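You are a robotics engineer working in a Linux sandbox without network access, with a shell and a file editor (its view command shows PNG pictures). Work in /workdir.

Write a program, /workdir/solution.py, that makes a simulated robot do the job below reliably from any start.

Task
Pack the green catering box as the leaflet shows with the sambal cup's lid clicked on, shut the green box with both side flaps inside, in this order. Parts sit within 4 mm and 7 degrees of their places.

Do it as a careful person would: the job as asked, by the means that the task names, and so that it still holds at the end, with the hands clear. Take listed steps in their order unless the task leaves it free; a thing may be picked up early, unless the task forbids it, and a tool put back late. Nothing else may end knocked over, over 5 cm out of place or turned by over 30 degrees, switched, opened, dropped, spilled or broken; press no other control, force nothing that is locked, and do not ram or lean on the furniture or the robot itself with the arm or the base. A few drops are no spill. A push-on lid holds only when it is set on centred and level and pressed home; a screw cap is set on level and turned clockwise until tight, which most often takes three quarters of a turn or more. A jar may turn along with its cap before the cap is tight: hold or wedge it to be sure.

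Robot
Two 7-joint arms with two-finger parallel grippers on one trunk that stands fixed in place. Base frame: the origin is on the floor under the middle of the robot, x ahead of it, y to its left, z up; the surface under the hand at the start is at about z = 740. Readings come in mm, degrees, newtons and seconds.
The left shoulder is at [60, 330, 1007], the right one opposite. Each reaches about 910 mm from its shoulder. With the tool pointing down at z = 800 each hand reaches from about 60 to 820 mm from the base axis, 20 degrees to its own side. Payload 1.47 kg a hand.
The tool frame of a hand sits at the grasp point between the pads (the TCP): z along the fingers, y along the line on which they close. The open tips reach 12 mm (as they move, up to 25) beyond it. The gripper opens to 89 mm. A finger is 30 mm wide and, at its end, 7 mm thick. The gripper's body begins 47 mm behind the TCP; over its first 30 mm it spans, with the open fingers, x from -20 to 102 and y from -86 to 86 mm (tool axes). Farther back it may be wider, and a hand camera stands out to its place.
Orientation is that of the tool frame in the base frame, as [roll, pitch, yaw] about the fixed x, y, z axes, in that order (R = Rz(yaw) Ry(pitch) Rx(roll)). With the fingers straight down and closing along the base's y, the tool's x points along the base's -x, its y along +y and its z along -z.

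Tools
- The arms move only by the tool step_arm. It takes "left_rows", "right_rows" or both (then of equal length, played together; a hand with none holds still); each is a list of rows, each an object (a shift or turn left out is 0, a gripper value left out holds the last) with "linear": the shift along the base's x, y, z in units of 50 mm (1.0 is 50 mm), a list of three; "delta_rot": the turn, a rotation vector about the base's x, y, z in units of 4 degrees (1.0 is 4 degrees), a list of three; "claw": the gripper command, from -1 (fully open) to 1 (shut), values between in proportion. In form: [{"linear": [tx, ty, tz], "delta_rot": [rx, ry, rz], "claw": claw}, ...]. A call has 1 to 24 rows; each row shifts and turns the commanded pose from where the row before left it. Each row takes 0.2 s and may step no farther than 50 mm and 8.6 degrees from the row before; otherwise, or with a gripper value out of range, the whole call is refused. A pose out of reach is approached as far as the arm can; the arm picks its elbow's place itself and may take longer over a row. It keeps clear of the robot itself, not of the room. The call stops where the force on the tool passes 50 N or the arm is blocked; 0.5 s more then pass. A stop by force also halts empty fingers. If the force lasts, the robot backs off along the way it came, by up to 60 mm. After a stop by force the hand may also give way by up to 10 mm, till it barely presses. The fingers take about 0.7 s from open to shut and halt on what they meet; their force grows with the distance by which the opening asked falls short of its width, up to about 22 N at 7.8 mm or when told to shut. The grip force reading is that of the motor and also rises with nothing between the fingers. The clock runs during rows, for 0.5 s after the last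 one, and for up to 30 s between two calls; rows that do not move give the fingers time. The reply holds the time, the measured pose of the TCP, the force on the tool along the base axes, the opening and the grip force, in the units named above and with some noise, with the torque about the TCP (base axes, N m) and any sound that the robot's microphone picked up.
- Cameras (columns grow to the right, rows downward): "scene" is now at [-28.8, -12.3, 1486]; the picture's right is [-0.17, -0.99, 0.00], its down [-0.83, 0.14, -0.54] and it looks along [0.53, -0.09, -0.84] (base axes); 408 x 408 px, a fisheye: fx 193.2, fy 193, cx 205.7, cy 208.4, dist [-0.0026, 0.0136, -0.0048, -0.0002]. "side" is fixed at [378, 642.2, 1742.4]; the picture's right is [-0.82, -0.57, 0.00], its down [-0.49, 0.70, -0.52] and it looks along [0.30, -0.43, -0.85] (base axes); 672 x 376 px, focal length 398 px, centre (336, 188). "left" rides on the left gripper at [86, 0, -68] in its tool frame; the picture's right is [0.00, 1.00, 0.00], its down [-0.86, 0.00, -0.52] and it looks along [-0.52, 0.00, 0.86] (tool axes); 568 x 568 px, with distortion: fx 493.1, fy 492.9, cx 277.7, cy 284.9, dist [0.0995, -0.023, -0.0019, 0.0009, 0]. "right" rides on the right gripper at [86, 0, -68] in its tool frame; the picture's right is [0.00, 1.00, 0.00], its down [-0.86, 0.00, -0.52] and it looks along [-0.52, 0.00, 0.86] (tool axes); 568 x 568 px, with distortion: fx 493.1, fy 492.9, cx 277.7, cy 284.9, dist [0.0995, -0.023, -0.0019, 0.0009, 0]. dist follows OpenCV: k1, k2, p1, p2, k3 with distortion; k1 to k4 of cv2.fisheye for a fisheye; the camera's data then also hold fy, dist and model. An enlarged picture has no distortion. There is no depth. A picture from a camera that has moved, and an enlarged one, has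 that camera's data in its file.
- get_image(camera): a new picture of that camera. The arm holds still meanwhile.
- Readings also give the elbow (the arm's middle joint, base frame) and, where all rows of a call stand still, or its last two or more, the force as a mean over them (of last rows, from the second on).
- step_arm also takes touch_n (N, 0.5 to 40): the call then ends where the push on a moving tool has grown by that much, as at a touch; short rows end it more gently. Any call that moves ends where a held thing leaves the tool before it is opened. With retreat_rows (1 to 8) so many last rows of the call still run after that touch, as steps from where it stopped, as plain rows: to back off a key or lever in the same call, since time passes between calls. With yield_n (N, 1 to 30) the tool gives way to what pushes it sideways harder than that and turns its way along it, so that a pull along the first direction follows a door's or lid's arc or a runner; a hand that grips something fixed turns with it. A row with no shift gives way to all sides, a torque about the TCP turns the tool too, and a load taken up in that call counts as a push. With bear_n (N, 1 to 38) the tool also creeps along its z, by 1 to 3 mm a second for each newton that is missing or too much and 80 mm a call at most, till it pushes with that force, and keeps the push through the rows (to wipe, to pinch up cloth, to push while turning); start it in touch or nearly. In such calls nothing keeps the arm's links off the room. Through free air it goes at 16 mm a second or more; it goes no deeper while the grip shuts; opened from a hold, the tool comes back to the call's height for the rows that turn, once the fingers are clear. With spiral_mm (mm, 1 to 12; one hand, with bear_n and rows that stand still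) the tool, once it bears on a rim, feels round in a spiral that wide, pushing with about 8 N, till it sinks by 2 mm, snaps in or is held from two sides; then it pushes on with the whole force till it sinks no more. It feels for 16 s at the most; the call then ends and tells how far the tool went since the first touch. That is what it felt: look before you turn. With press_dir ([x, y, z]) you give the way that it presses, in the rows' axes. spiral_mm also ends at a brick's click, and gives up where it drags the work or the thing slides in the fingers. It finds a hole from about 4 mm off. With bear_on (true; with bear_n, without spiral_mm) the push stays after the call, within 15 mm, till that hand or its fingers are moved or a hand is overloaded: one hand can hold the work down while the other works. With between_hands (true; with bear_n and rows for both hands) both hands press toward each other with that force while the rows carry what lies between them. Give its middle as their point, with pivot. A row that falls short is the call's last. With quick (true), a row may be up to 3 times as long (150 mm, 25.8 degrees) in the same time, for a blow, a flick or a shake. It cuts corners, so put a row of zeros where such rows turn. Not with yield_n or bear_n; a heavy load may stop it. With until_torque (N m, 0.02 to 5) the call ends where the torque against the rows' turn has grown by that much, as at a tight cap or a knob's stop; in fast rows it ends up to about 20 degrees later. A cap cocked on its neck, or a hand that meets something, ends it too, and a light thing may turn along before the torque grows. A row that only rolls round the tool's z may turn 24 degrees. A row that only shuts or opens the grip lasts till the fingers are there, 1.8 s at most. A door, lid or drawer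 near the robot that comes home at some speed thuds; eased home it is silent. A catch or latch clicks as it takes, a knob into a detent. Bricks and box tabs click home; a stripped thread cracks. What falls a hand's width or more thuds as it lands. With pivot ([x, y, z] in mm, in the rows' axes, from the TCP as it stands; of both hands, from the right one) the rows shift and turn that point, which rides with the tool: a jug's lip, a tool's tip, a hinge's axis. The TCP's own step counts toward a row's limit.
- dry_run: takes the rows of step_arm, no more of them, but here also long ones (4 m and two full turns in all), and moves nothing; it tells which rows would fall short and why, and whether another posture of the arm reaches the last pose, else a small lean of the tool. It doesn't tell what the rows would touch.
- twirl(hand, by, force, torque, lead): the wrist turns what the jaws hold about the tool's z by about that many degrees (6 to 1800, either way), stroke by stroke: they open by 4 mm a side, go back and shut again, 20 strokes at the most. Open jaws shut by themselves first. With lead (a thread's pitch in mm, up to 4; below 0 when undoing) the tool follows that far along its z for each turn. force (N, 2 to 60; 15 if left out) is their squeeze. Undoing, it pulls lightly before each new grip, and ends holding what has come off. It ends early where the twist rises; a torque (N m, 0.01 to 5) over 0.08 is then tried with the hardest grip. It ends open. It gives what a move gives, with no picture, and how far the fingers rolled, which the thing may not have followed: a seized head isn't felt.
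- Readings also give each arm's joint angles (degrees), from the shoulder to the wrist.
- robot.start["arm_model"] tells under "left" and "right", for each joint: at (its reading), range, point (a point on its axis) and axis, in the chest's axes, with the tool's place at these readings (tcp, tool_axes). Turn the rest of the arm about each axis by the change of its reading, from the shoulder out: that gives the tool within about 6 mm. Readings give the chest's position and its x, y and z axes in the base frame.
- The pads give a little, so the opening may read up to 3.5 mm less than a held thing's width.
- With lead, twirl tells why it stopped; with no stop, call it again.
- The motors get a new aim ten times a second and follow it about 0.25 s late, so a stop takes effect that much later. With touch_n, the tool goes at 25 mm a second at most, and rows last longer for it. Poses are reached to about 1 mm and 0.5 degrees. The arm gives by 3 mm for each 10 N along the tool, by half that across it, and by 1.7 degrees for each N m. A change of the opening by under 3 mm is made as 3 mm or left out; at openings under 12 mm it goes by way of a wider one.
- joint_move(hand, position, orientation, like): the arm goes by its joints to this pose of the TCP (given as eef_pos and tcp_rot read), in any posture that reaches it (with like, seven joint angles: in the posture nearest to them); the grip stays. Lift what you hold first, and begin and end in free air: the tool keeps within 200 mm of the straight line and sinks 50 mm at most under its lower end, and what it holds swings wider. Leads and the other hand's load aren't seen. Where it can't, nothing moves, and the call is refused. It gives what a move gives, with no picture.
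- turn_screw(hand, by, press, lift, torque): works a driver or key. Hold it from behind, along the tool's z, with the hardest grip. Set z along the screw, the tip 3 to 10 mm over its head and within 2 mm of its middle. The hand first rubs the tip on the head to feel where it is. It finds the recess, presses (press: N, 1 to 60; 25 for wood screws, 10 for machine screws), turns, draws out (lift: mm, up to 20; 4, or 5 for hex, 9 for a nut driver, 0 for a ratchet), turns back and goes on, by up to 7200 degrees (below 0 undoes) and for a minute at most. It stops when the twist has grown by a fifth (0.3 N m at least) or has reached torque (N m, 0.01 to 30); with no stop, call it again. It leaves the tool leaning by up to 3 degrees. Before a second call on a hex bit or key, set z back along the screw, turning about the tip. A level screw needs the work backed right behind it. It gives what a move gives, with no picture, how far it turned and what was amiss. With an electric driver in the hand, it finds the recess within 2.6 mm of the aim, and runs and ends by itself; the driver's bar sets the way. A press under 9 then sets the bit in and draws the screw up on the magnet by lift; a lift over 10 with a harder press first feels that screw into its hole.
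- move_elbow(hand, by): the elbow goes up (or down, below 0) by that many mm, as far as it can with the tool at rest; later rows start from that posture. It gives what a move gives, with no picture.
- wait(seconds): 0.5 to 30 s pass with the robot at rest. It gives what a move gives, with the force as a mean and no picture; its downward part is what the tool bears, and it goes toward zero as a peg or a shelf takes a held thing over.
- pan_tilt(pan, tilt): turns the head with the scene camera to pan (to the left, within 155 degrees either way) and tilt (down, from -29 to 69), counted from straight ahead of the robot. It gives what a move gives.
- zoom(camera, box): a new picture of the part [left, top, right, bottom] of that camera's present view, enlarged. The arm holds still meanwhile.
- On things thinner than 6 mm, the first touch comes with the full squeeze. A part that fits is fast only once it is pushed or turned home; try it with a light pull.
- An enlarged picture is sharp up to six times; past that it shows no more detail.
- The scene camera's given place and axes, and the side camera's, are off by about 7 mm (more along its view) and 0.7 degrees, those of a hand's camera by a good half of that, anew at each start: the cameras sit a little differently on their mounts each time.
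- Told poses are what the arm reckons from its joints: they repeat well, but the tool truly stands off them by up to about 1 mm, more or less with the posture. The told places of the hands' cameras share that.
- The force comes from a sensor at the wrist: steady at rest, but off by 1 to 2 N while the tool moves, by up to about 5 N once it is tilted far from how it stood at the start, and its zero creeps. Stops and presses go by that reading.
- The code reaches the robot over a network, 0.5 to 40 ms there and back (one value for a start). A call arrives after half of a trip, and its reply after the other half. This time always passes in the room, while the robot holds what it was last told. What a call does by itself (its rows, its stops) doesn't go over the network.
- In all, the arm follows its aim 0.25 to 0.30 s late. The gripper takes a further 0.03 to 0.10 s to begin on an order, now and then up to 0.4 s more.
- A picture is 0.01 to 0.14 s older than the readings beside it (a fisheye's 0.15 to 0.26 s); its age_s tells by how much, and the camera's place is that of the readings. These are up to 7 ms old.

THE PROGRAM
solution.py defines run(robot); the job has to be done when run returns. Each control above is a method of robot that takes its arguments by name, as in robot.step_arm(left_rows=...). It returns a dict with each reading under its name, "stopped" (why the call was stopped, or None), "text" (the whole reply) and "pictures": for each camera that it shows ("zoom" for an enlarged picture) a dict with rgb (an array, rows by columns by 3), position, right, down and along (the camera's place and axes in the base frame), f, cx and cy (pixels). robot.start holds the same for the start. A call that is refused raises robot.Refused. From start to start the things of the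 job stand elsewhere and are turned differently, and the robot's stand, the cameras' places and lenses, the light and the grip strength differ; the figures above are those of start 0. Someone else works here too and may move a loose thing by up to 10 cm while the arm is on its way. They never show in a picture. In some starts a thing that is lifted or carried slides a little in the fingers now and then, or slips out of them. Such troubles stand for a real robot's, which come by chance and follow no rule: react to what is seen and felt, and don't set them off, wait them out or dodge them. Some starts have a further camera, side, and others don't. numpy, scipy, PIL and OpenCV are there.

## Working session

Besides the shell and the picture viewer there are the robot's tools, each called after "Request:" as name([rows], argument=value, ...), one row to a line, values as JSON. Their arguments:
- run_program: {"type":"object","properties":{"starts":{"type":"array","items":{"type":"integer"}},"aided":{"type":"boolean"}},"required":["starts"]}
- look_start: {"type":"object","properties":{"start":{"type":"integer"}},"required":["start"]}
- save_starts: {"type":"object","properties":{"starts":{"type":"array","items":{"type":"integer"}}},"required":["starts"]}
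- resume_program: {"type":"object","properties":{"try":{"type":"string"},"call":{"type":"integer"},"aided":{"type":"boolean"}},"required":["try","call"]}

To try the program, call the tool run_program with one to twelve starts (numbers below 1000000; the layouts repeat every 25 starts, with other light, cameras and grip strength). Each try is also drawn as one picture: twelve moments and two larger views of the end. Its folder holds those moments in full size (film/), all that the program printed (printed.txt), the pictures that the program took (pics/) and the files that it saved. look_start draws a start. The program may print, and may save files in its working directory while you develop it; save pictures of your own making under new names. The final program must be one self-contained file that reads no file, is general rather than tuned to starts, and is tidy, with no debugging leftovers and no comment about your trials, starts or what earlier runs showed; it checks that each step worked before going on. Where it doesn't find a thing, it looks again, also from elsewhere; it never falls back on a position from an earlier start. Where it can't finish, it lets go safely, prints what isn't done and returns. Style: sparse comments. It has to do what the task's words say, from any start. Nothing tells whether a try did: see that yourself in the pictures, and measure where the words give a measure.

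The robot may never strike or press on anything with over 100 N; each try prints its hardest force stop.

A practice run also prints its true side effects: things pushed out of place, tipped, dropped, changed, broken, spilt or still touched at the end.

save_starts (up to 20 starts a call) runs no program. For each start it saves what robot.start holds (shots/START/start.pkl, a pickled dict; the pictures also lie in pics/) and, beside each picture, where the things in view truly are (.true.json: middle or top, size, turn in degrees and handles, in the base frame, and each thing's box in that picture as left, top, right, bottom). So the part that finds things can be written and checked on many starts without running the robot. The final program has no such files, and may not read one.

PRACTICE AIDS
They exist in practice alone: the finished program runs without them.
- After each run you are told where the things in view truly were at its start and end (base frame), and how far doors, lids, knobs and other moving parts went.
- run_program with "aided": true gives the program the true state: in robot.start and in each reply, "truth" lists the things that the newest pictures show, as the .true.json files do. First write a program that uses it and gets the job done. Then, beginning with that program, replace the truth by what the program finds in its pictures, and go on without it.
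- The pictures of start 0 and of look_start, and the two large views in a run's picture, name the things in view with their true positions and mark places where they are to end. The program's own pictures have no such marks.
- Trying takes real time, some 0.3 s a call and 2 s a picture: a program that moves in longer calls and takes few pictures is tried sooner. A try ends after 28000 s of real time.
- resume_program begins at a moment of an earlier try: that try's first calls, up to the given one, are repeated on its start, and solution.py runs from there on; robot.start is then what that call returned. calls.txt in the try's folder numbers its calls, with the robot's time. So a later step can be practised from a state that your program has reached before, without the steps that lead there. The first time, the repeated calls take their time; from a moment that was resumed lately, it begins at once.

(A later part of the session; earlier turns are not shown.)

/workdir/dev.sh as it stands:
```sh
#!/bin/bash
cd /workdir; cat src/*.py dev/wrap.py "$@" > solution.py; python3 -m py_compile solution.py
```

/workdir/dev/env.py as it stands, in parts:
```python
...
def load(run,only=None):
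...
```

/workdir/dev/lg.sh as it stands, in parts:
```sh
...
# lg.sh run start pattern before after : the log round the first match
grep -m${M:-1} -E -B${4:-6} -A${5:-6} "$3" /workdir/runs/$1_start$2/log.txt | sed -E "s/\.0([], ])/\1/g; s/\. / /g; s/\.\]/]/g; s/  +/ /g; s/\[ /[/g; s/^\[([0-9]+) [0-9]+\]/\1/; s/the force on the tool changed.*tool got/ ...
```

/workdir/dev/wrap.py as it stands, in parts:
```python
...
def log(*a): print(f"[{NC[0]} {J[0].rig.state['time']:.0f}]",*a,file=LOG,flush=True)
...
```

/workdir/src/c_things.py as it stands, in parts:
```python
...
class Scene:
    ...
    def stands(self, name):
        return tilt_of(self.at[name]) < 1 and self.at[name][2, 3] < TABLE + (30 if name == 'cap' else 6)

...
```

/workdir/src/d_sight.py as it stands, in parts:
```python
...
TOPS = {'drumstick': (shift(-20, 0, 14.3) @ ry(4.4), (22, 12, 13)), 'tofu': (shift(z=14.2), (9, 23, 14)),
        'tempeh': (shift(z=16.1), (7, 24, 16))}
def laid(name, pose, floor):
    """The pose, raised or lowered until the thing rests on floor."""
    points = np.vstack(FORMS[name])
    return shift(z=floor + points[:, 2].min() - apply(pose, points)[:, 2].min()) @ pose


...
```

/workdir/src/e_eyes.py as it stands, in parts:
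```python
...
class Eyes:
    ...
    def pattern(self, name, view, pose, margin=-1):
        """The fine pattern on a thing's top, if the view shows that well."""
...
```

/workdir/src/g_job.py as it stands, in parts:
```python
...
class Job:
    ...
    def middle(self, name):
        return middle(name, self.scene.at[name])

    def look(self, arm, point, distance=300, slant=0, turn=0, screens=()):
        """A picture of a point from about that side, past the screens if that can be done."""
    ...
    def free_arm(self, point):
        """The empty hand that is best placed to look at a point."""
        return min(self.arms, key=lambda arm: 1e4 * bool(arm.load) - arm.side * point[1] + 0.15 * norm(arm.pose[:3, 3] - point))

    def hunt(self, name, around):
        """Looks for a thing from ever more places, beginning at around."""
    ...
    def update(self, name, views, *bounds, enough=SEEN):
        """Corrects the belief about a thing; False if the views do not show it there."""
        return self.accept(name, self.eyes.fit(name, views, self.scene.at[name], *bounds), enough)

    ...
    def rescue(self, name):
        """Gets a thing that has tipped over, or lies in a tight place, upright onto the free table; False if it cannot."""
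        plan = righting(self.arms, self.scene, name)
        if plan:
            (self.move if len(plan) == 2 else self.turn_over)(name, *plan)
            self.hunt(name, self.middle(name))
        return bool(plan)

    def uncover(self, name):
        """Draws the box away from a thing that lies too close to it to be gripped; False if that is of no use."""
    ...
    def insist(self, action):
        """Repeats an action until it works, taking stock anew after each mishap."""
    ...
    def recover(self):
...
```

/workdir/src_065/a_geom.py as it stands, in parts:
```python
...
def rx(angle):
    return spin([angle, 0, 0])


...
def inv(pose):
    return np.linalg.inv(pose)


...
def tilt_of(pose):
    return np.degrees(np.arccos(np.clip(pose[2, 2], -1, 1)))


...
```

```bash
cd /workdir; cat > dev/x10.py <<'E'

# ---- dev only: turn a food over on purpose, then see whether it is noticed and righted
WALL[0]=1100
def flip_test(job,name):
    sc=job.scene; p=job.middle(name)
    view=job.look(job.free_arm(p),p,300); job.update(name,[view]); job.eyes.patterns[name]=job.eyes.pattern(name,view,sc.at[name])
    real=Eyes.pattern; sc.fallen.add(name)
    def right(tag):
        for k in range(6):
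            log('  PHASE',tag,name,k,'belief',round(tilt_of(sc.at[name])),'true',TR[name]['tilt'])
            if sc.stands(name) and not job.lost: return
            try:
                if job.lost: job.recover()
                elif not (job.rescue(name) or job.uncover(name)): log('  PHASE no plan'); return
            except Trouble as t: log('  PHASE trouble',t); job.lost.append(name)
    Eyes.pattern=lambda *a,**k: None
    sc.at[name]=laid(name,sc.at[name]@TOPS[name][0]@rx(180)@inv(TOPS[name][0]),sc.at[name][2,3]); right('false')
    Eyes.pattern=real; job.hunt(name,job.middle(name)); right('true')
def _run(robot):
    job=Job(robot); job.insist(job.survey)
    k=int(abs(START['left_eef_pos'][0]*10))
    name=PICK[min(PICK,key=lambda x:abs(x-START['left_eef_pos'][0]))]
    flip_test(job,name)
E
python3 - <<'E'
import pickle
P={}
for s,n in zip((0,1,2,3,4,5,6,7),('drumstick','drumstick','drumstick','drumstick','tofu','tofu','tempeh','tempeh')):
    P[pickle.load(open(f'/workdir/shots/{s}/start.pkl','rb'))['left_eef_pos'][0]]=n
P={float(k):v for k,v in P.items()}; print(P); open('/workdir/dev/x10.py','a').write(f'PICK={P}\n')
E
./dev.sh dev/x10.py
```

```text
{402.9: 'drumstick', 409.4: 'drumstick', 406.8: 'drumstick', 416.8: 'drumstick', 357.8: 'tofu', 421.0: 'tofu', 459.7: 'tempeh', 426.0: 'tempeh'}
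```

Request:
run_program(starts=[0,1,2,3,4,5,6,7], aided=true)

```text
start 0: the program ran to its end; ended at 158 s after 89 calls; force stops 0; side effects: none; picture: runs/066_start0/film.png
truly, at the start (base frame, mm): green catering box middle [452.0, 110.0, 769.0], turned -27.0 degrees; divided liner middle [453.0, 334.0, 753.0], turned 92.0 degrees; paper rice parcel middle [698.0, 314.0, 764.0], turned -96.0 degrees; baby cucumber middle [607.0, -250.0, 756.0], turned -17.0 degrees; fried drumstick middle [686.0, 204.0, 760.0], turned -88.0 degrees; sambal cup middle [609.0, -98.0, 755.0], turned -180.0 degrees; fried tofu middle [599.0, -314.0, 758.0], turned -102.0 degrees; fried tempeh middle [591.0, -377.0, 760.0], turned -93.0 degrees; sambal cup lid middle [810.0, 30.0, 745.0], turned 100.0 degrees; lid side flap middle [381.0, 241.0, 856.0], turned to -0.0 degrees (shut 101.0, open 0.0); box lid middle [491.0, 186.0, 865.0], turned to -8.1 degrees (shut 97.0, open 0.0); lid side flap middle [600.0, 128.0, 856.0], turned to -0.0 degrees (shut 101.0, open 0.0); shallow steel dish middle [691.0, 249.0, 746.0], turned -96.0 degrees
truly, at the end (base frame, mm): green catering box middle [452.0, 110.0, 769.0], turned -27.0 degrees; divided liner middle [453.0, 334.0, 753.0], turned 92.0 degrees; paper rice parcel middle [698.0, 314.0, 764.0], turned -96.0 degrees; baby cucumber middle [607.0, -250.0, 756.0], turned -17.0 degrees; fried drumstick middle [650.0, 48.0, 756.0], turned 84.0 degrees; sambal cup middle [609.0, -98.0, 755.0], turned -180.0 degrees; fried tofu middle [599.0, -314.0, 758.0], turned -102.0 degrees; fried tempeh middle [591.0, -377.0, 760.0], turned -93.0 degrees; sambal cup lid middle [810.0, 30.0, 745.0], turned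 100.0 degrees; lid side flap middle [600.0, 128.0, 856.0], turned to -0.0 degrees (shut 101.0, open 0.0); box lid middle [491.0, 186.0, 865.0], turned to -8.1 degrees (shut 97.0, open 0.0); shallow steel dish middle [691.0, 249.0, 746.0], turned -96.0 degrees; lid side flap middle [381.0, 241.0, 856.0], turned to -0.0 degrees (shut 101.0, open 0.0); shallow steel dish middle [599.0, -314.0, 746.0], turned -97.0 degrees; leaflet middle [903.0, 385.0, 873.0], turned -90.0 degrees
truly, parts that move: lid side flap turns from 101 (shut) to 0 (open) degrees: -0 at the start, -0 to -0 on the way, -0 at the end; box lid turns from 97 (shut) to 0 (open) degrees: -8.1 at the start, -8.1 to -8.1 on the way, -8.1 at the end; lid side flap turns from 101 (shut) to 0 (open) degrees: -0 at the start, -0 to -0 on the way, -0 at the end
t=158 cpu=42 line[-100.8  200.    -1.5]119 drum[173.7   1.1  -4.5]111 rice[182.4 275.7  -0.5]-69 cup[233.9 -89.6  -4.5] cap[354.9 115.7 -27.5] tofu[ 281.1 -286.1   -1. ]-75 temp[ 272.1 -345.8   -0.5]-66 cucu[ 357.1 -209.6   -1. ]10

start 1: the program ran to its end; ended at 135 s after 74 calls; force stops 0; side effects: none; picture: runs/066_start1/film.png
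truly, at the start (base frame, mm): green catering box middle [616.0, 5.0, 769.0], turned 97.0 degrees; divided liner middle [415.0, 288.0, 753.0], turned -171.0 degrees; paper rice parcel middle [703.0, 417.0, 764.0], turned -83.0 degrees; baby cucumber middle [684.0, -200.0, 756.0], turned -32.0 degrees; fried drumstick middle [717.0, 308.0, 760.0], turned -75.0 degrees; sambal cup middle [772.0, 139.0, 755.0], turned 128.0 degrees; fried tofu middle [659.0, -260.0, 758.0], turned -117.0 degrees; fried tempeh middle [635.0, -319.0, 760.0], turned -108.0 degrees; sambal cup lid middle [509.0, -171.0, 745.0], turned -100.0 degrees; lid side flap middle [548.0, -128.0, 856.0], turned to -0.0 degrees (shut 101.0, open 0.0); box lid middle [530.0, -7.0, 865.0], turned to -8.1 degrees (shut 97.0, open 0.0); lid side flap middle [516.0, 116.0, 856.0], turned to -0.0 degrees (shut 101.0, open 0.0); shallow steel dish middle [659.0, -260.0, 746.0], turned -112.0 degrees; shallow steel dish middle [711.0, 353.0, 746.0], turned -83.0 degrees
truly, at the end (base frame, mm): green catering box middle [616.0, 5.0, 769.0], turned 97.0 degrees; divided liner middle [415.0, 288.0, 753.0], turned -171.0 degrees; paper rice parcel middle [703.0, 417.0, 764.0], turned -83.0 degrees; baby cucumber middle [684.0, -200.0, 756.0], turned -32.0 degrees; fried drumstick middle [573.0, 287.0, 756.0], turned 138.0 degrees; sambal cup middle [772.0, 139.0, 755.0], turned 128.0 degrees; fried tofu middle [659.0, -260.0, 758.0], turned -117.0 degrees; fried tempeh middle [635.0, -319.0, 760.0], turned -108.0 degrees; sambal cup lid middle [509.0, -171.0, 745.0], turned -100.0 degrees; lid side flap middle [516.0, 116.0, 856.0], turned to -0.0 degrees (shut 101.0, open 0.0); shallow steel dish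 middle [711.0, 353.0, 746.0], turned -83.0 degrees; box lid middle [530.0, -7.0, 865.0], turned to -8.1 degrees (shut 97.0, open 0.0); lid side flap middle [548.0, -128.0, 856.0], turned to -0.0 degrees (shut 101.0, open 0.0); leaflet middle [910.0, 440.0, 873.0], turned -88.0 degrees
truly, parts that move: lid side flap turns from 101 (shut) to 0 (open) degrees: -0 at the start, -0 to -0 on the way, -0 at the end; box lid turns from 97 (shut) to 0 (open) degrees: -8.1 at the start, -8.1 to -8.1 on the way, -8.1 at the end; lid side flap turns from 101 (shut) to 0 (open) degrees: -0 at the start, -0 to -0 on the way, -0 at the end
t=135 cpu=39 line[305.4 165.   -1.5]92 drum[254.2 -25.2  -4.5]41 rice[ 454.1 -154.3   -0.5]0 cup[ 113.6 -146.7   -4.5] cap[-162.   152.2  -27.5] tofu[-310.7   14.6   -1. ]-34 temp[-396.7   45.6   -0.5]-25 cucu[-156.2   -1.7   -1. ]51

start 2: the program ran to its end; ended at 142 s after 80 calls; force stops 0; side effects: none; picture: runs/066_start2/film.png
truly, at the start (base frame, mm): green catering box middle [413.0, 93.0, 769.0], turned 41.0 degrees; divided liner middle [543.0, 384.0, 753.0], turned -62.0 degrees; paper rice parcel middle [736.0, 353.0, 764.0], turned -91.0 degrees; baby cucumber middle [648.0, -221.0, 756.0], turned -17.0 degrees; fried drumstick middle [735.0, 243.0, 760.0], turned -83.0 degrees; sambal cup middle [537.0, -82.0, 755.0], turned 150.0 degrees; fried tofu middle [640.0, -285.0, 758.0], turned -102.0 degrees; fried tempeh middle [633.0, -348.0, 760.0], turned -93.0 degrees; sambal cup lid middle [636.0, 93.0, 745.0], turned -65.0 degrees; lid side flap middle [451.0, 237.0, 856.0], turned to -0.0 degrees (shut 101.0, open 0.0); box lid middle [357.0, 158.0, 865.0], turned to -8.1 degrees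 (shut 97.0, open 0.0); lid side flap middle [265.0, 77.0, 856.0], turned to -0.0 degrees (shut 101.0, open 0.0); shallow steel dish middle [735.0, 288.0, 746.0], turned -91.0 degrees
truly, at the end (base frame, mm): green catering box middle [413.0, 93.0, 769.0], turned 41.0 degrees; divided liner middle [543.0, 384.0, 753.0], turned -62.0 degrees; paper rice parcel middle [736.0, 353.0, 764.0], turned -91.0 degrees; baby cucumber middle [648.0, -221.0, 756.0], turned -17.0 degrees; fried drumstick middle [549.0, 138.0, 756.0], turned 111.0 degrees; sambal cup middle [537.0, -82.0, 755.0], turned 150.0 degrees; fried tofu middle [640.0, -285.0, 758.0], turned -102.0 degrees; fried tempeh middle [633.0, -348.0, 760.0], turned -93.0 degrees; sambal cup lid middle [636.0, 93.0, 745.0], turned -65.0 degrees; lid side flap middle [451.0, 237.0, 856.0], turned to -0.0 degrees (shut 101.0, open 0.0); box lid middle [357.0, 158.0, 865.0], turned to -8.1 degrees (shut 97.0, open 0.0); lid side flap middle [265.0, 77.0, 856.0], turned to -0.0 degrees (shut 101.0, open 0.0); shallow steel dish middle [735.0, 288.0, 746.0], turned -91.0 degrees
truly, parts that move: lid side flap turns from 101 (shut) to 0 (open) degrees: -0 at the start, -0 to -0 on the way, -0 at the end; box lid turns from 97 (shut) to 0 (open) degrees: -8.1 at the start, -8.1 to -8.1 on the way, -8.1 at the end; lid side flap turns from 101 (shut) to 0 (open) degrees: -0 at the start, -0 to -0 on the way, -0 at the end; lid side flap turns from 101 (shut) to 0 (open) degrees: -0 at the start, -0 to -0 on the way, -0 at the end
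t=142 cpu=41 line[289.  134.3  -1.5]-103 drum[101.3 -88.8  -4.5]70 rice[470.1 -33.4  -0.5]48 cup[ -21.6 -188.9   -4.5] cap[ 167.9 -121.8  -27.5] tofu[-119.1 -409.2   -1. ]37 temp[-196.1 -452.2   -0.5]46 cucu[  27.  -350.4   -1. ]-58

start 3: the program ran to its end; ended at 137 s after 73 calls; force stops 0; side effects: none; picture: runs/066_start3/film.png
truly, at the start (base frame, mm): green catering box middle [506.0, 7.0, 769.0], turned 111.0 degrees; divided liner middle [439.0, 311.0, 753.0], turned 115.0 degrees; paper rice parcel middle [726.0, 358.0, 764.0], turned -106.0 degrees; baby cucumber middle [679.0, -246.0, 756.0], turned 12.0 degrees; fried drumstick middle [696.0, 252.0, 760.0], turned -98.0 degrees; sambal cup middle [438.0, -223.0, 755.0], turned -96.0 degrees; fried tofu middle [703.0, -306.0, 758.0], turned -73.0 degrees; fried tempeh middle [727.0, -364.0, 760.0], turned -64.0 degrees; sambal cup lid middle [505.0, -176.0, 745.0], turned -8.0 degrees; box lid middle [426.0, -24.0, 865.0], turned to -8.1 degrees (shut 97.0, open 0.0); lid side flap middle [472.0, -138.0, 856.0], turned to -0.0 degrees (shut 101.0, open 0.0); lid side flap middle [384.0, 92.0, 856.0], turned to -0.0 degrees (shut 101.0, open 0.0)
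truly, at the end (base frame, mm): green catering box middle [506.0, 7.0, 769.0], turned 111.0 degrees; divided liner middle [439.0, 311.0, 753.0], turned 115.0 degrees; paper rice parcel middle [726.0, 358.0, 764.0], turned -106.0 degrees; baby cucumber middle [679.0, -246.0, 756.0], turned 12.0 degrees; fried drumstick middle [548.0, 371.0, 756.0], turned 113.0 degrees; sambal cup middle [438.0, -223.0, 755.0], turned -96.0 degrees; fried tofu middle [703.0, -306.0, 758.0], turned -73.0 degrees; fried tempeh middle [727.0, -364.0, 760.0], turned -64.0 degrees; sambal cup lid middle [505.0, -176.0, 745.0], turned -8.0 degrees; shallow steel dish middle [708.0, 295.0, 746.0], turned -106.0 degrees; lid side flap middle [384.0, 92.0, 856.0], turned to -0.0 degrees (shut 101.0, open 0.0); lid side flap middle [472.0, -138.0, 856.0], turned to -0.0 degrees (shut 101.0, open 0.0); box lid middle [426.0, -24.0, 865.0], turned to -8.1 degrees (shut 97.0, open 0.0); leaflet middle [925.0, 398.0, 873.0], turned -91.0 degrees
truly, parts that move: box lid turns from 97 (shut) to 0 (open) degrees: -8.1 at the start, -8.1 to -8.1 on the way, -8.1 at the end; lid side flap turns from 101 (shut) to 0 (open) degrees: -0 at the start, -0 to -0 on the way, -0 at the end; lid side flap turns from 101 (shut) to 0 (open) degrees: -0 at the start, -0 to -0 on the way, -0 at the end
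t=137 cpu=43 line[307.8 -46.4  -1.5]4 drum[ 293.9 -203.2   -4.5]2 rice[ 304.6 -348.9   -0.5]-37 cup[-190.8  170.4   -4.5] cap[-170.9   91.   -27.5] tofu[-405.2  -46.7   -1. ]-4 temp[-498.4  -48.4   -0.5]5 cucu[-242.6  -30.    -1. ]81

start 4: the program ran to its end; ended at 165 s after 91 calls; force stops 0; side effects: none; picture: runs/066_start4/film.png
truly, at the start (base frame, mm): green catering box middle [490.0, -71.0, 769.0], turned -44.0 degrees; divided liner middle [809.0, -7.0, 753.0], turned 105.0 degrees; paper rice parcel middle [576.0, 343.0, 764.0], turned -66.0 degrees; baby cucumber middle [775.0, -210.0, 756.0], turned -15.0 degrees; fried drumstick middle [620.0, 242.0, 760.0], turned -58.0 degrees; sambal cup middle [660.0, 23.0, 755.0], turned -137.0 degrees; fried tofu middle [770.0, -274.0, 758.0], turned -100.0 degrees; fried tempeh middle [764.0, -337.0, 760.0], turned -91.0 degrees; sambal cup lid middle [648.0, -335.0, 745.0], turned -144.0 degrees; lid side flap middle [461.0, 76.0, 856.0], turned to -0.0 degrees (shut 101.0, open 0.0); box lid middle [550.0, -9.0, 865.0], turned to -8.1 degrees (shut 97.0, open 0.0); lid side flap middle [637.0, -96.0, 856.0], turned to -0.0 degrees (shut 101.0, open 0.0)
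truly, at the end (base frame, mm): green catering box middle [490.0, -71.0, 769.0], turned -44.0 degrees; divided liner middle [809.0, -7.0, 753.0], turned 105.0 degrees; paper rice parcel middle [576.0, 343.0, 764.0], turned -66.0 degrees; baby cucumber middle [775.0, -210.0, 756.0], turned -15.0 degrees; fried drumstick middle [620.0, 242.0, 760.0], turned -58.0 degrees; sambal cup middle [660.0, 23.0, 755.0], turned -137.0 degrees; fried tofu middle [751.0, -298.0, 758.0], turned -97.0 degrees; fried tempeh middle [764.0, -337.0, 760.0], turned -91.0 degrees; sambal cup lid middle [648.0, -335.0, 745.0], turned -144.0 degrees; shallow steel dish middle [770.0, -274.0, 746.0], turned -95.0 degrees; lid side flap middle [637.0, -96.0, 856.0], turned to -0.0 degrees (shut 101.0, open 0.0); sweet soy bottle middle [921.0, -400.0, 829.0], turned -90.0 degrees; box lid middle [550.0, -9.0, 865.0], turned to -8.1 degrees (shut 97.0, open 0.0); lid side flap middle [461.0, 76.0, 856.0], turned to -0.0 degrees (shut 101.0, open 0.0)
truly, parts that move: lid side flap turns from 101 (shut) to 0 (open) degrees: -0 at the start, -0 to -0 on the way, -0 at the end; box lid turns from 97 (shut) to 0 (open) degrees: -8.1 at the start, -8.1 to -8.1 on the way, -8.1 at the end; lid side flap turns from 101 (shut) to 0 (open) degrees: -0 at the start, -0 to -0 on the way, -0 at the end
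t=166 cpu=39 line[185.  267.6  -1.5]149 drum[-154.8  282.    -0.5]-14 rice[-169.9  339.8   -0.5]-22 cup[ 56.6 210.2  -4.5] cap[296.6 -55.6 -27.5] tofu[303.  43.  -1.]-53 temp[309.1  24.   -0.5]-47 cucu[357.2 138.8  -1. ]29

start 5: the program ran to its end; ended at 420 s after 275 calls; force stops 0; side effects: none; picture: runs/066_start5/film.png
truly, at the start (base frame, mm): green catering box middle [720.0, 20.0, 769.0], turned 70.0 degrees; divided liner middle [444.0, 131.0, 753.0], turned -143.0 degrees; paper rice parcel middle [728.0, 373.0, 764.0], turned -89.0 degrees; baby cucumber middle [706.0, -190.0, 756.0], turned -10.0 degrees; fried drumstick middle [731.0, 263.0, 760.0], turned -81.0 degrees; sambal cup middle [645.0, -469.0, 755.0], turned -64.0 degrees; fried tofu middle [706.0, -255.0, 758.0], turned -95.0 degrees; fried tempeh middle [706.0, -318.0, 760.0], turned -86.0 degrees; sambal cup lid middle [470.0, -226.0, 745.0], turned -62.0 degrees; lid side flap middle [599.0, -67.0, 856.0], turned to -0.0 degrees (shut 101.0, open 0.0); box lid middle [639.0, 49.0, 865.0], turned to -8.1 degrees (shut 97.0, open 0.0); lid side flap middle [683.0, 164.0, 856.0], turned to -0.0 degrees (shut 101.0, open 0.0); shallow steel dish middle [706.0, -255.0, 746.0], turned -90.0 degrees
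truly, at the end (base frame, mm): green catering box middle [720.0, 20.0, 769.0], turned 70.0 degrees; divided liner middle [444.0, 131.0, 753.0], turned -143.0 degrees; paper rice parcel middle [728.0, 373.0, 764.0], turned -89.0 degrees; baby cucumber middle [706.0, -190.0, 756.0], turned -10.0 degrees; fried drumstick middle [731.0, 263.0, 760.0], turned -81.0 degrees; sambal cup middle [645.0, -469.0, 755.0], turned -64.0 degrees; fried tofu middle [537.0, -360.0, 753.0], turned 129.0 degrees; fried tempeh middle [706.0, -318.0, 760.0], turned -86.0 degrees; sambal cup lid middle [470.0, -226.0, 745.0], turned -62.0 degrees; shallow steel dish middle [706.0, -255.0, 746.0], turned -90.0 degrees; lid side flap middle [599.0, -67.0, 856.0], turned to -0.0 degrees (shut 101.0, open 0.0); lid side flap middle [683.0, 164.0, 856.0], turned to -0.0 degrees (shut 101.0, open 0.0); sweet soy bottle middle [921.0, -400.0, 829.0], turned -90.0 degrees; box lid middle [639.0, 49.0, 865.0], turned to -8.1 degrees (shut 97.0, open 0.0)
truly, parts that move: lid side flap turns from 101 (shut) to 0 (open) degrees: -0 at the start, -0 to -0 on the way, -0 at the end; box lid turns from 97 (shut) to 0 (open) degrees: -8.1 at the start, -8.1 to -8.1 on the way, -8.1 at the end; lid side flap turns from 101 (shut) to 0 (open) degrees: -0 at the start, -0 to -0 on the way, -0 at the end
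t=420 cpu=64 line[  9.9 297.3  -1.5]147 drum[201.2  39.3  -0.5]-151 rice[390.2  95.5  -0.5]21 cup[-485.6  -72.3   -4.5] cap[-317.1  175.3  -27.5] tofu[-462.1   67.    -6. ]59 temp[-395.2  -77.4   -0.5]24 cucu[-146.5  -17.9   -1. ]-80

start 6: the program ran to its end; ended at 299 s after 186 calls; force stops 0; side effects: none; picture: runs/066_start6/film.png
truly, at the start (base frame, mm): green catering box middle [519.0, -57.0, 769.0], turned 148.0 degrees; divided liner middle [445.0, 223.0, 753.0], turned 88.0 degrees; paper rice parcel middle [723.0, 285.0, 764.0], turned -113.0 degrees; baby cucumber middle [673.0, -334.0, 756.0], turned -16.0 degrees; fried drumstick middle [681.0, 184.0, 760.0], turned -105.0 degrees; sambal cup middle [523.0, -250.0, 755.0], turned -126.0 degrees; fried tofu middle [666.0, -398.0, 758.0], turned -101.0 degrees; fried tempeh middle [660.0, -461.0, 760.0], turned -92.0 degrees; sambal cup lid middle [710.0, -141.0, 745.0], turned 2.0 degrees; box lid middle [473.0, -130.0, 865.0], turned to -8.1 degrees (shut 97.0, open 0.0); lid side flap middle [370.0, -63.0, 856.0], turned to -0.0 degrees (shut 101.0, open 0.0); lid side flap middle [578.0, -194.0, 856.0], turned to -0.0 degrees (shut 101.0, open 0.0); shallow steel dish middle [698.0, 225.0, 746.0], turned -113.0 degrees
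truly, at the end (base frame, mm): green catering box middle [519.0, -57.0, 769.0], turned 148.0 degrees; divided liner middle [445.0, 223.0, 753.0], turned 88.0 degrees; paper rice parcel middle [723.0, 285.0, 764.0], turned -113.0 degrees; baby cucumber middle [673.0, -334.0, 756.0], turned -16.0 degrees; fried drumstick middle [681.0, 184.0, 760.0], turned -105.0 degrees; sambal cup middle [523.0, -250.0, 755.0], turned -126.0 degrees; fried tofu middle [666.0, -398.0, 758.0], turned -101.0 degrees; fried tempeh middle [476.0, -415.0, 756.0], turned -62.0 degrees; sambal cup lid middle [710.0, -141.0, 745.0], turned 2.0 degrees; shallow steel dish middle [666.0, -398.0, 746.0], turned -96.0 degrees; lid side flap middle [578.0, -194.0, 856.0], turned to -0.0 degrees (shut 101.0, open 0.0); box lid middle [473.0, -130.0, 865.0], turned to -8.1 degrees (shut 97.0, open 0.0); lid side flap middle [370.0, -63.0, 856.0], turned to -0.0 degrees (shut 101.0, open 0.0)
truly, parts that move: box lid turns from 97 (shut) to 0 (open) degrees: -8.1 at the start, -8.1 to -8.1 on the way, -8.1 at the end; lid side flap turns from 101 (shut) to 0 (open) degrees: -0 at the start, -0 to -0 on the way, -0 at the end; lid side flap turns from 101 (shut) to 0 (open) degrees: -0 at the start, -0 to -0 on the way, -0 at the end; lid side flap turns from 101 (shut) to 0 (open) degrees: -0 at the start, -0 to -0 on the way, -0 at the end
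t=299 cpu=49 line[ 211.1 -198.2   -1.5]-60 drum[ -40.6 -323.7   -0.5]107 rice[  64.  -415.8   -0.5]-81 cup[-106.1  186.1   -4.5] cap[-206.9   -5.5  -27.5] tofu[-347.8  236.3   -1. ]-69 temp[-226.   351.4   -4.5]-30 cucu[-221.8  194.1   -1. ]16

start 7: the program ran to its end; ended at 347 s after 204 calls; force stops 0; side effects: none; picture: runs/066_start7/film.png
truly, at the start (base frame, mm): green catering box middle [572.0, 22.0, 769.0], turned -91.0 degrees; divided liner middle [423.0, 340.0, 753.0], turned -163.0 degrees; paper rice parcel middle [718.0, 375.0, 764.0], turned -89.0 degrees; baby cucumber middle [787.0, -109.0, 756.0], turned -25.0 degrees; fried drumstick middle [719.0, 265.0, 760.0], turned -81.0 degrees; sambal cup middle [488.0, -226.0, 755.0], turned -159.0 degrees; fried tofu middle [771.0, -172.0, 758.0], turned -110.0 degrees; fried tempeh middle [754.0, -233.0, 760.0], turned -101.0 degrees; sambal cup lid middle [581.0, -344.0, 745.0], turned 122.0 degrees; lid side flap middle [654.0, -103.0, 856.0], turned to -0.0 degrees (shut 101.0, open 0.0); lid side flap middle [658.0, 143.0, 856.0], turned to -0.0 degrees (shut 101.0, open 0.0); box lid middle [658.0, 20.0, 865.0], turned to -8.1 degrees (shut 97.0, open 0.0); shallow steel dish middle [771.0, -172.0, 746.0], turned -105.0 degrees; shallow steel dish middle [719.0, 310.0, 746.0], turned -89.0 degrees
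truly, at the end (base frame, mm): green catering box middle [572.0, 22.0, 769.0], turned -91.0 degrees; divided liner middle [423.0, 340.0, 753.0], turned -163.0 degrees; paper rice parcel middle [718.0, 375.0, 764.0], turned -89.0 degrees; baby cucumber middle [787.0, -109.0, 756.0], turned -25.0 degrees; fried drumstick middle [719.0, 265.0, 760.0], turned -81.0 degrees; sambal cup middle [488.0, -226.0, 755.0], turned -159.0 degrees; fried tofu middle [771.0, -172.0, 758.0], turned -110.0 degrees; fried tempeh middle [597.0, -237.0, 756.0], turned -68.0 degrees; sambal cup lid middle [581.0, -344.0, 745.0], turned 122.0 degrees; lid side flap middle [654.0, -103.0, 856.0], turned to -0.0 degrees (shut 101.0, open 0.0); shallow steel dish middle [771.0, -172.0, 746.0], turned -105.0 degrees; box lid middle [658.0, 20.0, 865.0], turned to -8.1 degrees (shut 97.0, open 0.0); sweet soy bottle middle [921.0, -400.0, 829.0], turned -90.0 degrees; lid side flap middle [658.0, 143.0, 856.0], turned to -0.0 degrees (shut 101.0, open 0.0)
truly, parts that move: lid side flap turns from 101 (shut) to 0 (open) degrees: -0 at the start, -0 to -0 on the way, -0 at the end; lid side flap turns from 101 (shut) to 0 (open) degrees: -0 at the start, -0 to -0 on the way, -0 at the end; box lid turns from 97 (shut) to 0 (open) degrees: -8.1 at the start, -8.1 to -8.1 on the way, -8.1 at the end
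t=347 cpu=57 line[-315.4 -154.5   -1.5]-72 drum[-276.4  109.2   -0.5]10 rice[-299.7  122.1   -0.5]2 cup[249.  -55.2  -4.5] cap[365.4  39.9 -27.5] tofu[148.1 227.4  -1. ]-19 temp[185.7  54.5  -4.5]23 cucu[182.8 258.1  -1. ]66
```

```bash
cd /workdir; for s in 0 1 2 3 4 5 6 7; do echo "== $s"; grep -E "PHASE|RESCUE|SLIP|TROUBLE|LOCATE" runs/066_start$s/log.txt | sed -E "s/ out \[.*//; s/\.0([], ])/\1/g; s/  +/ /g; s/^\[([0-9]+) [0-9]+\]/\1/; s/\[[0-9, ]*\] //; s/ in False//" | cut -c1-120 | head -22; done
```

```text
== 0
21 PHASE false drumstick 0 belief 171 true 0
21 RESCUE drumstick 2s left cost 122 pick 92/-20 place 30/47 tilt 88 at [705.9 52.4 781.1] w 40/61
69 LOCATE drumstick 0.92 tilt 0 true 0 err [ 0.4 -0.1 0. ]
69 PHASE false drumstick 1 belief 0 true 0
89 LOCATE drumstick 0.92 tilt 0 true 0 err [ 0.2 -0.1 0. ]
89 PHASE true drumstick 0 belief 0 true 0
== 1
21 PHASE false drumstick 0 belief 171 true 0
21 RESCUE drumstick 2s left cost 123 pick 105/-20 place 90/47 tilt 88 at [599.6 344. 781.1] w 40/61
62 LOCATE drumstick 0.95 tilt 0 true 0 err [ 0.3 0.7 -0. ]
62 PHASE false drumstick 1 belief 0 true 0
74 LOCATE drumstick 0.95 tilt 0 true 0 err [ 0.3 0.8 -0. ]
74 PHASE true drumstick 0 belief 0 true 0
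== 2
21 PHASE false drumstick 0 belief 171 true 0
21 RESCUE drumstick 2s left cost 123 pick 97/-20 place 60/47 tilt 88 at [591.6 166.4 781.1] w 40/61
60 LOCATE drumstick 0.93 tilt 0 true 0 err [-0.7 -0. 0. ]
60 PHASE false drumstick 1 belief 0 true 0
80 LOCATE drumstick 0.93 tilt 0 true 0 err [-0.6 0.2 0. ]
80 PHASE true drumstick 0 belief 0 true 0
== 3
21 PHASE false drumstick 0 belief 171 true 0
21 RESCUE drumstick 2s left cost 120 pick 82/-20 place 60/47 tilt 88 at [591.6 406.4 781.1] w 40/61
60 LOCATE drumstick 0.94 tilt 0 true 0 err [0.7 0.8 0. ]
60 PHASE false drumstick 1 belief 0 true 0
73 LOCATE drumstick 0.95 tilt 0 true 0 err [0.9 1. 0. ]
73 PHASE true drumstick 0 belief 0 true 0
== 4
20 PHASE false tofu 0 belief 180 true 0
20 RESCUE tofu 1s right cost 50 pick 260/-38 place 120/52 tilt 90 at [ 607.2 -252.6 762. ] w 52/73
26 TROUBLE in take the tofu is not where it was
26 TROUBLE in rescue the tofu is not where it was
26 PHASE trouble the tofu is not where it was
26 PHASE false tofu 1 belief 180 true 0
42 LOCATE tofu 0.89 tilt 0 true 0 err [-0.1 -0.6 0.5]
42 PHASE false tofu 2 belief 180 true 0
42 RESCUE tofu 1s right cost 10 pick 84/-0 place 60/-0 tilt 180 at [ 540. -300. 768.4] w 52/73
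61 SLIP tofu ['rescue', 'bring'] from [ 751.1 -298.1 772.4] at [ 750.4 -298.3 786.3] lies [751, -298, 758] -97 tilt 0 bo
61 TROUBLE in bring the tofu slipped out of the fingers
61 TROUBLE in rescue the tofu slipped out of the fingers
61 PHASE trouble the tofu slipped out of the fingers
61 PHASE false tofu 3 belief 0 true 0
77 LOCATE tofu 0.89 tilt 0 true 0 err [ 0.3 -0.4 0.5]
77 PHASE false tofu 4 belief 0 true 0
91 LOCATE tofu 0.90 tilt 0 true 0 err [ 0.3 -0.2 0.5]
91 PHASE true tofu 0 belief 0 true 0
== 5
20 PHASE false tofu 0 belief 180 true 0
20 RESCUE tofu 1s right cost 49 pick 265/-38 place 270/52 tilt 90 at [ 540. -345.5 762. ] w 52/73
65 LOCATE tofu 0.87 tilt 90 true 94 err [-0. 1.2 0.1]
65 PHASE false tofu 1 belief 90 true 94
65 RESCUE tofu 1s right cost 45 pick 272/-38 place 270/50 tilt 2 at [ 540. -359.5 747.1] w 52/73
107 LOCATE tofu 0.89 tilt 0 true 180 err [-0.2 1. 0.5]
107 PHASE false tofu 2 belief 0 true 180
119 LOCATE tofu 0.89 tilt 0 true 180 err [-0.2 1. 0.5]
119 PHASE true tofu 0 belief 180 true 180
119 RESCUE tofu 1s right cost 48 pick 268/-38 place 270/52 tilt 90 at [ 540. -345.5 762. ] w 52/73
159 LOCATE tofu 0.85 tilt 90 true 91 err [-0.1 0.8 0.1]
159 PHASE true tofu 1 belief 90 true 91
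159 RESCUE tofu 1s right cost 45 pick 261/-38 place 270/50 tilt 2 at [ 540. -359.5 747.1] w 52/73
178 SLIP tofu ['rescue', 'bring'] from [ 538.8 -333.6 753.1] at [ 538.8 -333.7 811.9] lies [511, -350, 753] -4 tilt 91 b
178 TROUBLE in bring the tofu slipped out of the fingers
178 TROUBLE in rescue the tofu slipped out of the fingers
178 PHASE trouble the tofu slipped out of the fingers
178 PHASE true tofu 2 belief 0 true 91
192 LOCATE tofu 0.83 tilt 90 true 91 err [-0.1 1.3 0.1]
192 PHASE true tofu 3 belief 90 true 91
192 RESCUE tofu 1s right cost 45 pick 47/-38 place 270/50 tilt 2 at [ 480. -359.5 747.1] w 52/73
221 SLIP tofu ['rescue', 'bring'] from [ 502.8 -356.9 753.1] at [ 479.4 -359. 812.3] lies [514, -346, 753] -145 tilt 91 
== 6
20 PHASE false tempeh 0 belief 180 true 0
20 RESCUE tempeh 2s right cost 56 pick 268/53 place 30/-36 tilt 91 at [ 493.9 -412. 756.3] w 55/75
64 LOCATE tempeh 0.92 tilt 90 true 89 err [-0.1 -0.6 0.2]
64 PHASE false tempeh 1 belief 90 true 89
64 RESCUE tempeh 1s right cost 45 pick 208/-38 place 300/52 tilt 0 at [ 480. -420. 746.] w 55/75
99 LOCATE tempeh 0.88 tilt 0 true 179 err [ 0.8 -0.8 0. ]
99 PHASE false tempeh 2 belief 0 true 179
111 LOCATE tempeh 0.88 tilt 0 true 179 err [ 0.9 -0.8 0. ]
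111 PHASE true tempeh 0 belief 180 true 179
111 RESCUE tempeh 2s right cost 56 pick 304/62 place 30/-28 tilt 90 at [ 493.9 -412. 752.3] w 55/75
150 LOCATE tempeh 0.89 tilt 90 true 89 err [ 1.1 -0.4 0.2]
150 PHASE true tempeh 1 belief 90 true 89
150 RESCUE tempeh 1s right cost 43 pick 211/-38 place 300/52 tilt 0 at [ 480. -420. 746.] w 55/75
186 LOCATE tempeh 0.90 tilt 0 true 0 err [ 0.8 -0.6 0. ]
186 PHASE true tempeh 2 belief 0 true 0
== 7
20 PHASE false tempeh 0 belief 180 true 0
20 RESCUE tempeh 2s right cost 54 pick 79/53 place 300/-36 tilt 91 at [ 608. -253.9 756.3] w 55/75
62 LOCATE tempeh 0.92 tilt 90 true 90 err [-0.4 0.1 0.2]
62 PHASE false tempeh 1 belief 90 true 90
62 RESCUE tempeh 1s right cost 42 pick 120/-38 place 300/52 tilt 0 at [ 600. -240. 746.] w 55/75
104 LOCATE tempeh 0.93 tilt 0 true 179 err [-0.3 -0.5 0. ]
104 PHASE false tempeh 2 belief 0 true 179
117 LOCATE tempeh 0.93 tilt 0 true 179 err [-0.4 -0.3 0. ]
117 PHASE true tempeh 0 belief 180 true 179
117 RESCUE tempeh 1s right cost 58 pick 123/53 place 300/-36 tilt 91 at [ 608. -253.9 756.3] w 55/75
162 LOCATE tempeh 0.92 tilt 90 true 89 err [ 0.3 -0.6 0.2]
162 PHASE true tempeh 1 belief 90 true 89
162 RESCUE tempeh 1s right cost 42 pick 123/-38 place 300/52 tilt 0 at [ 600. -240. 746.] w 55/75
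204 LOCATE tempeh 0.90 tilt 0 true 0 err [-0.1 -0.5 -0. ]
204 PHASE true tempeh 2 belief 0 true 0
```

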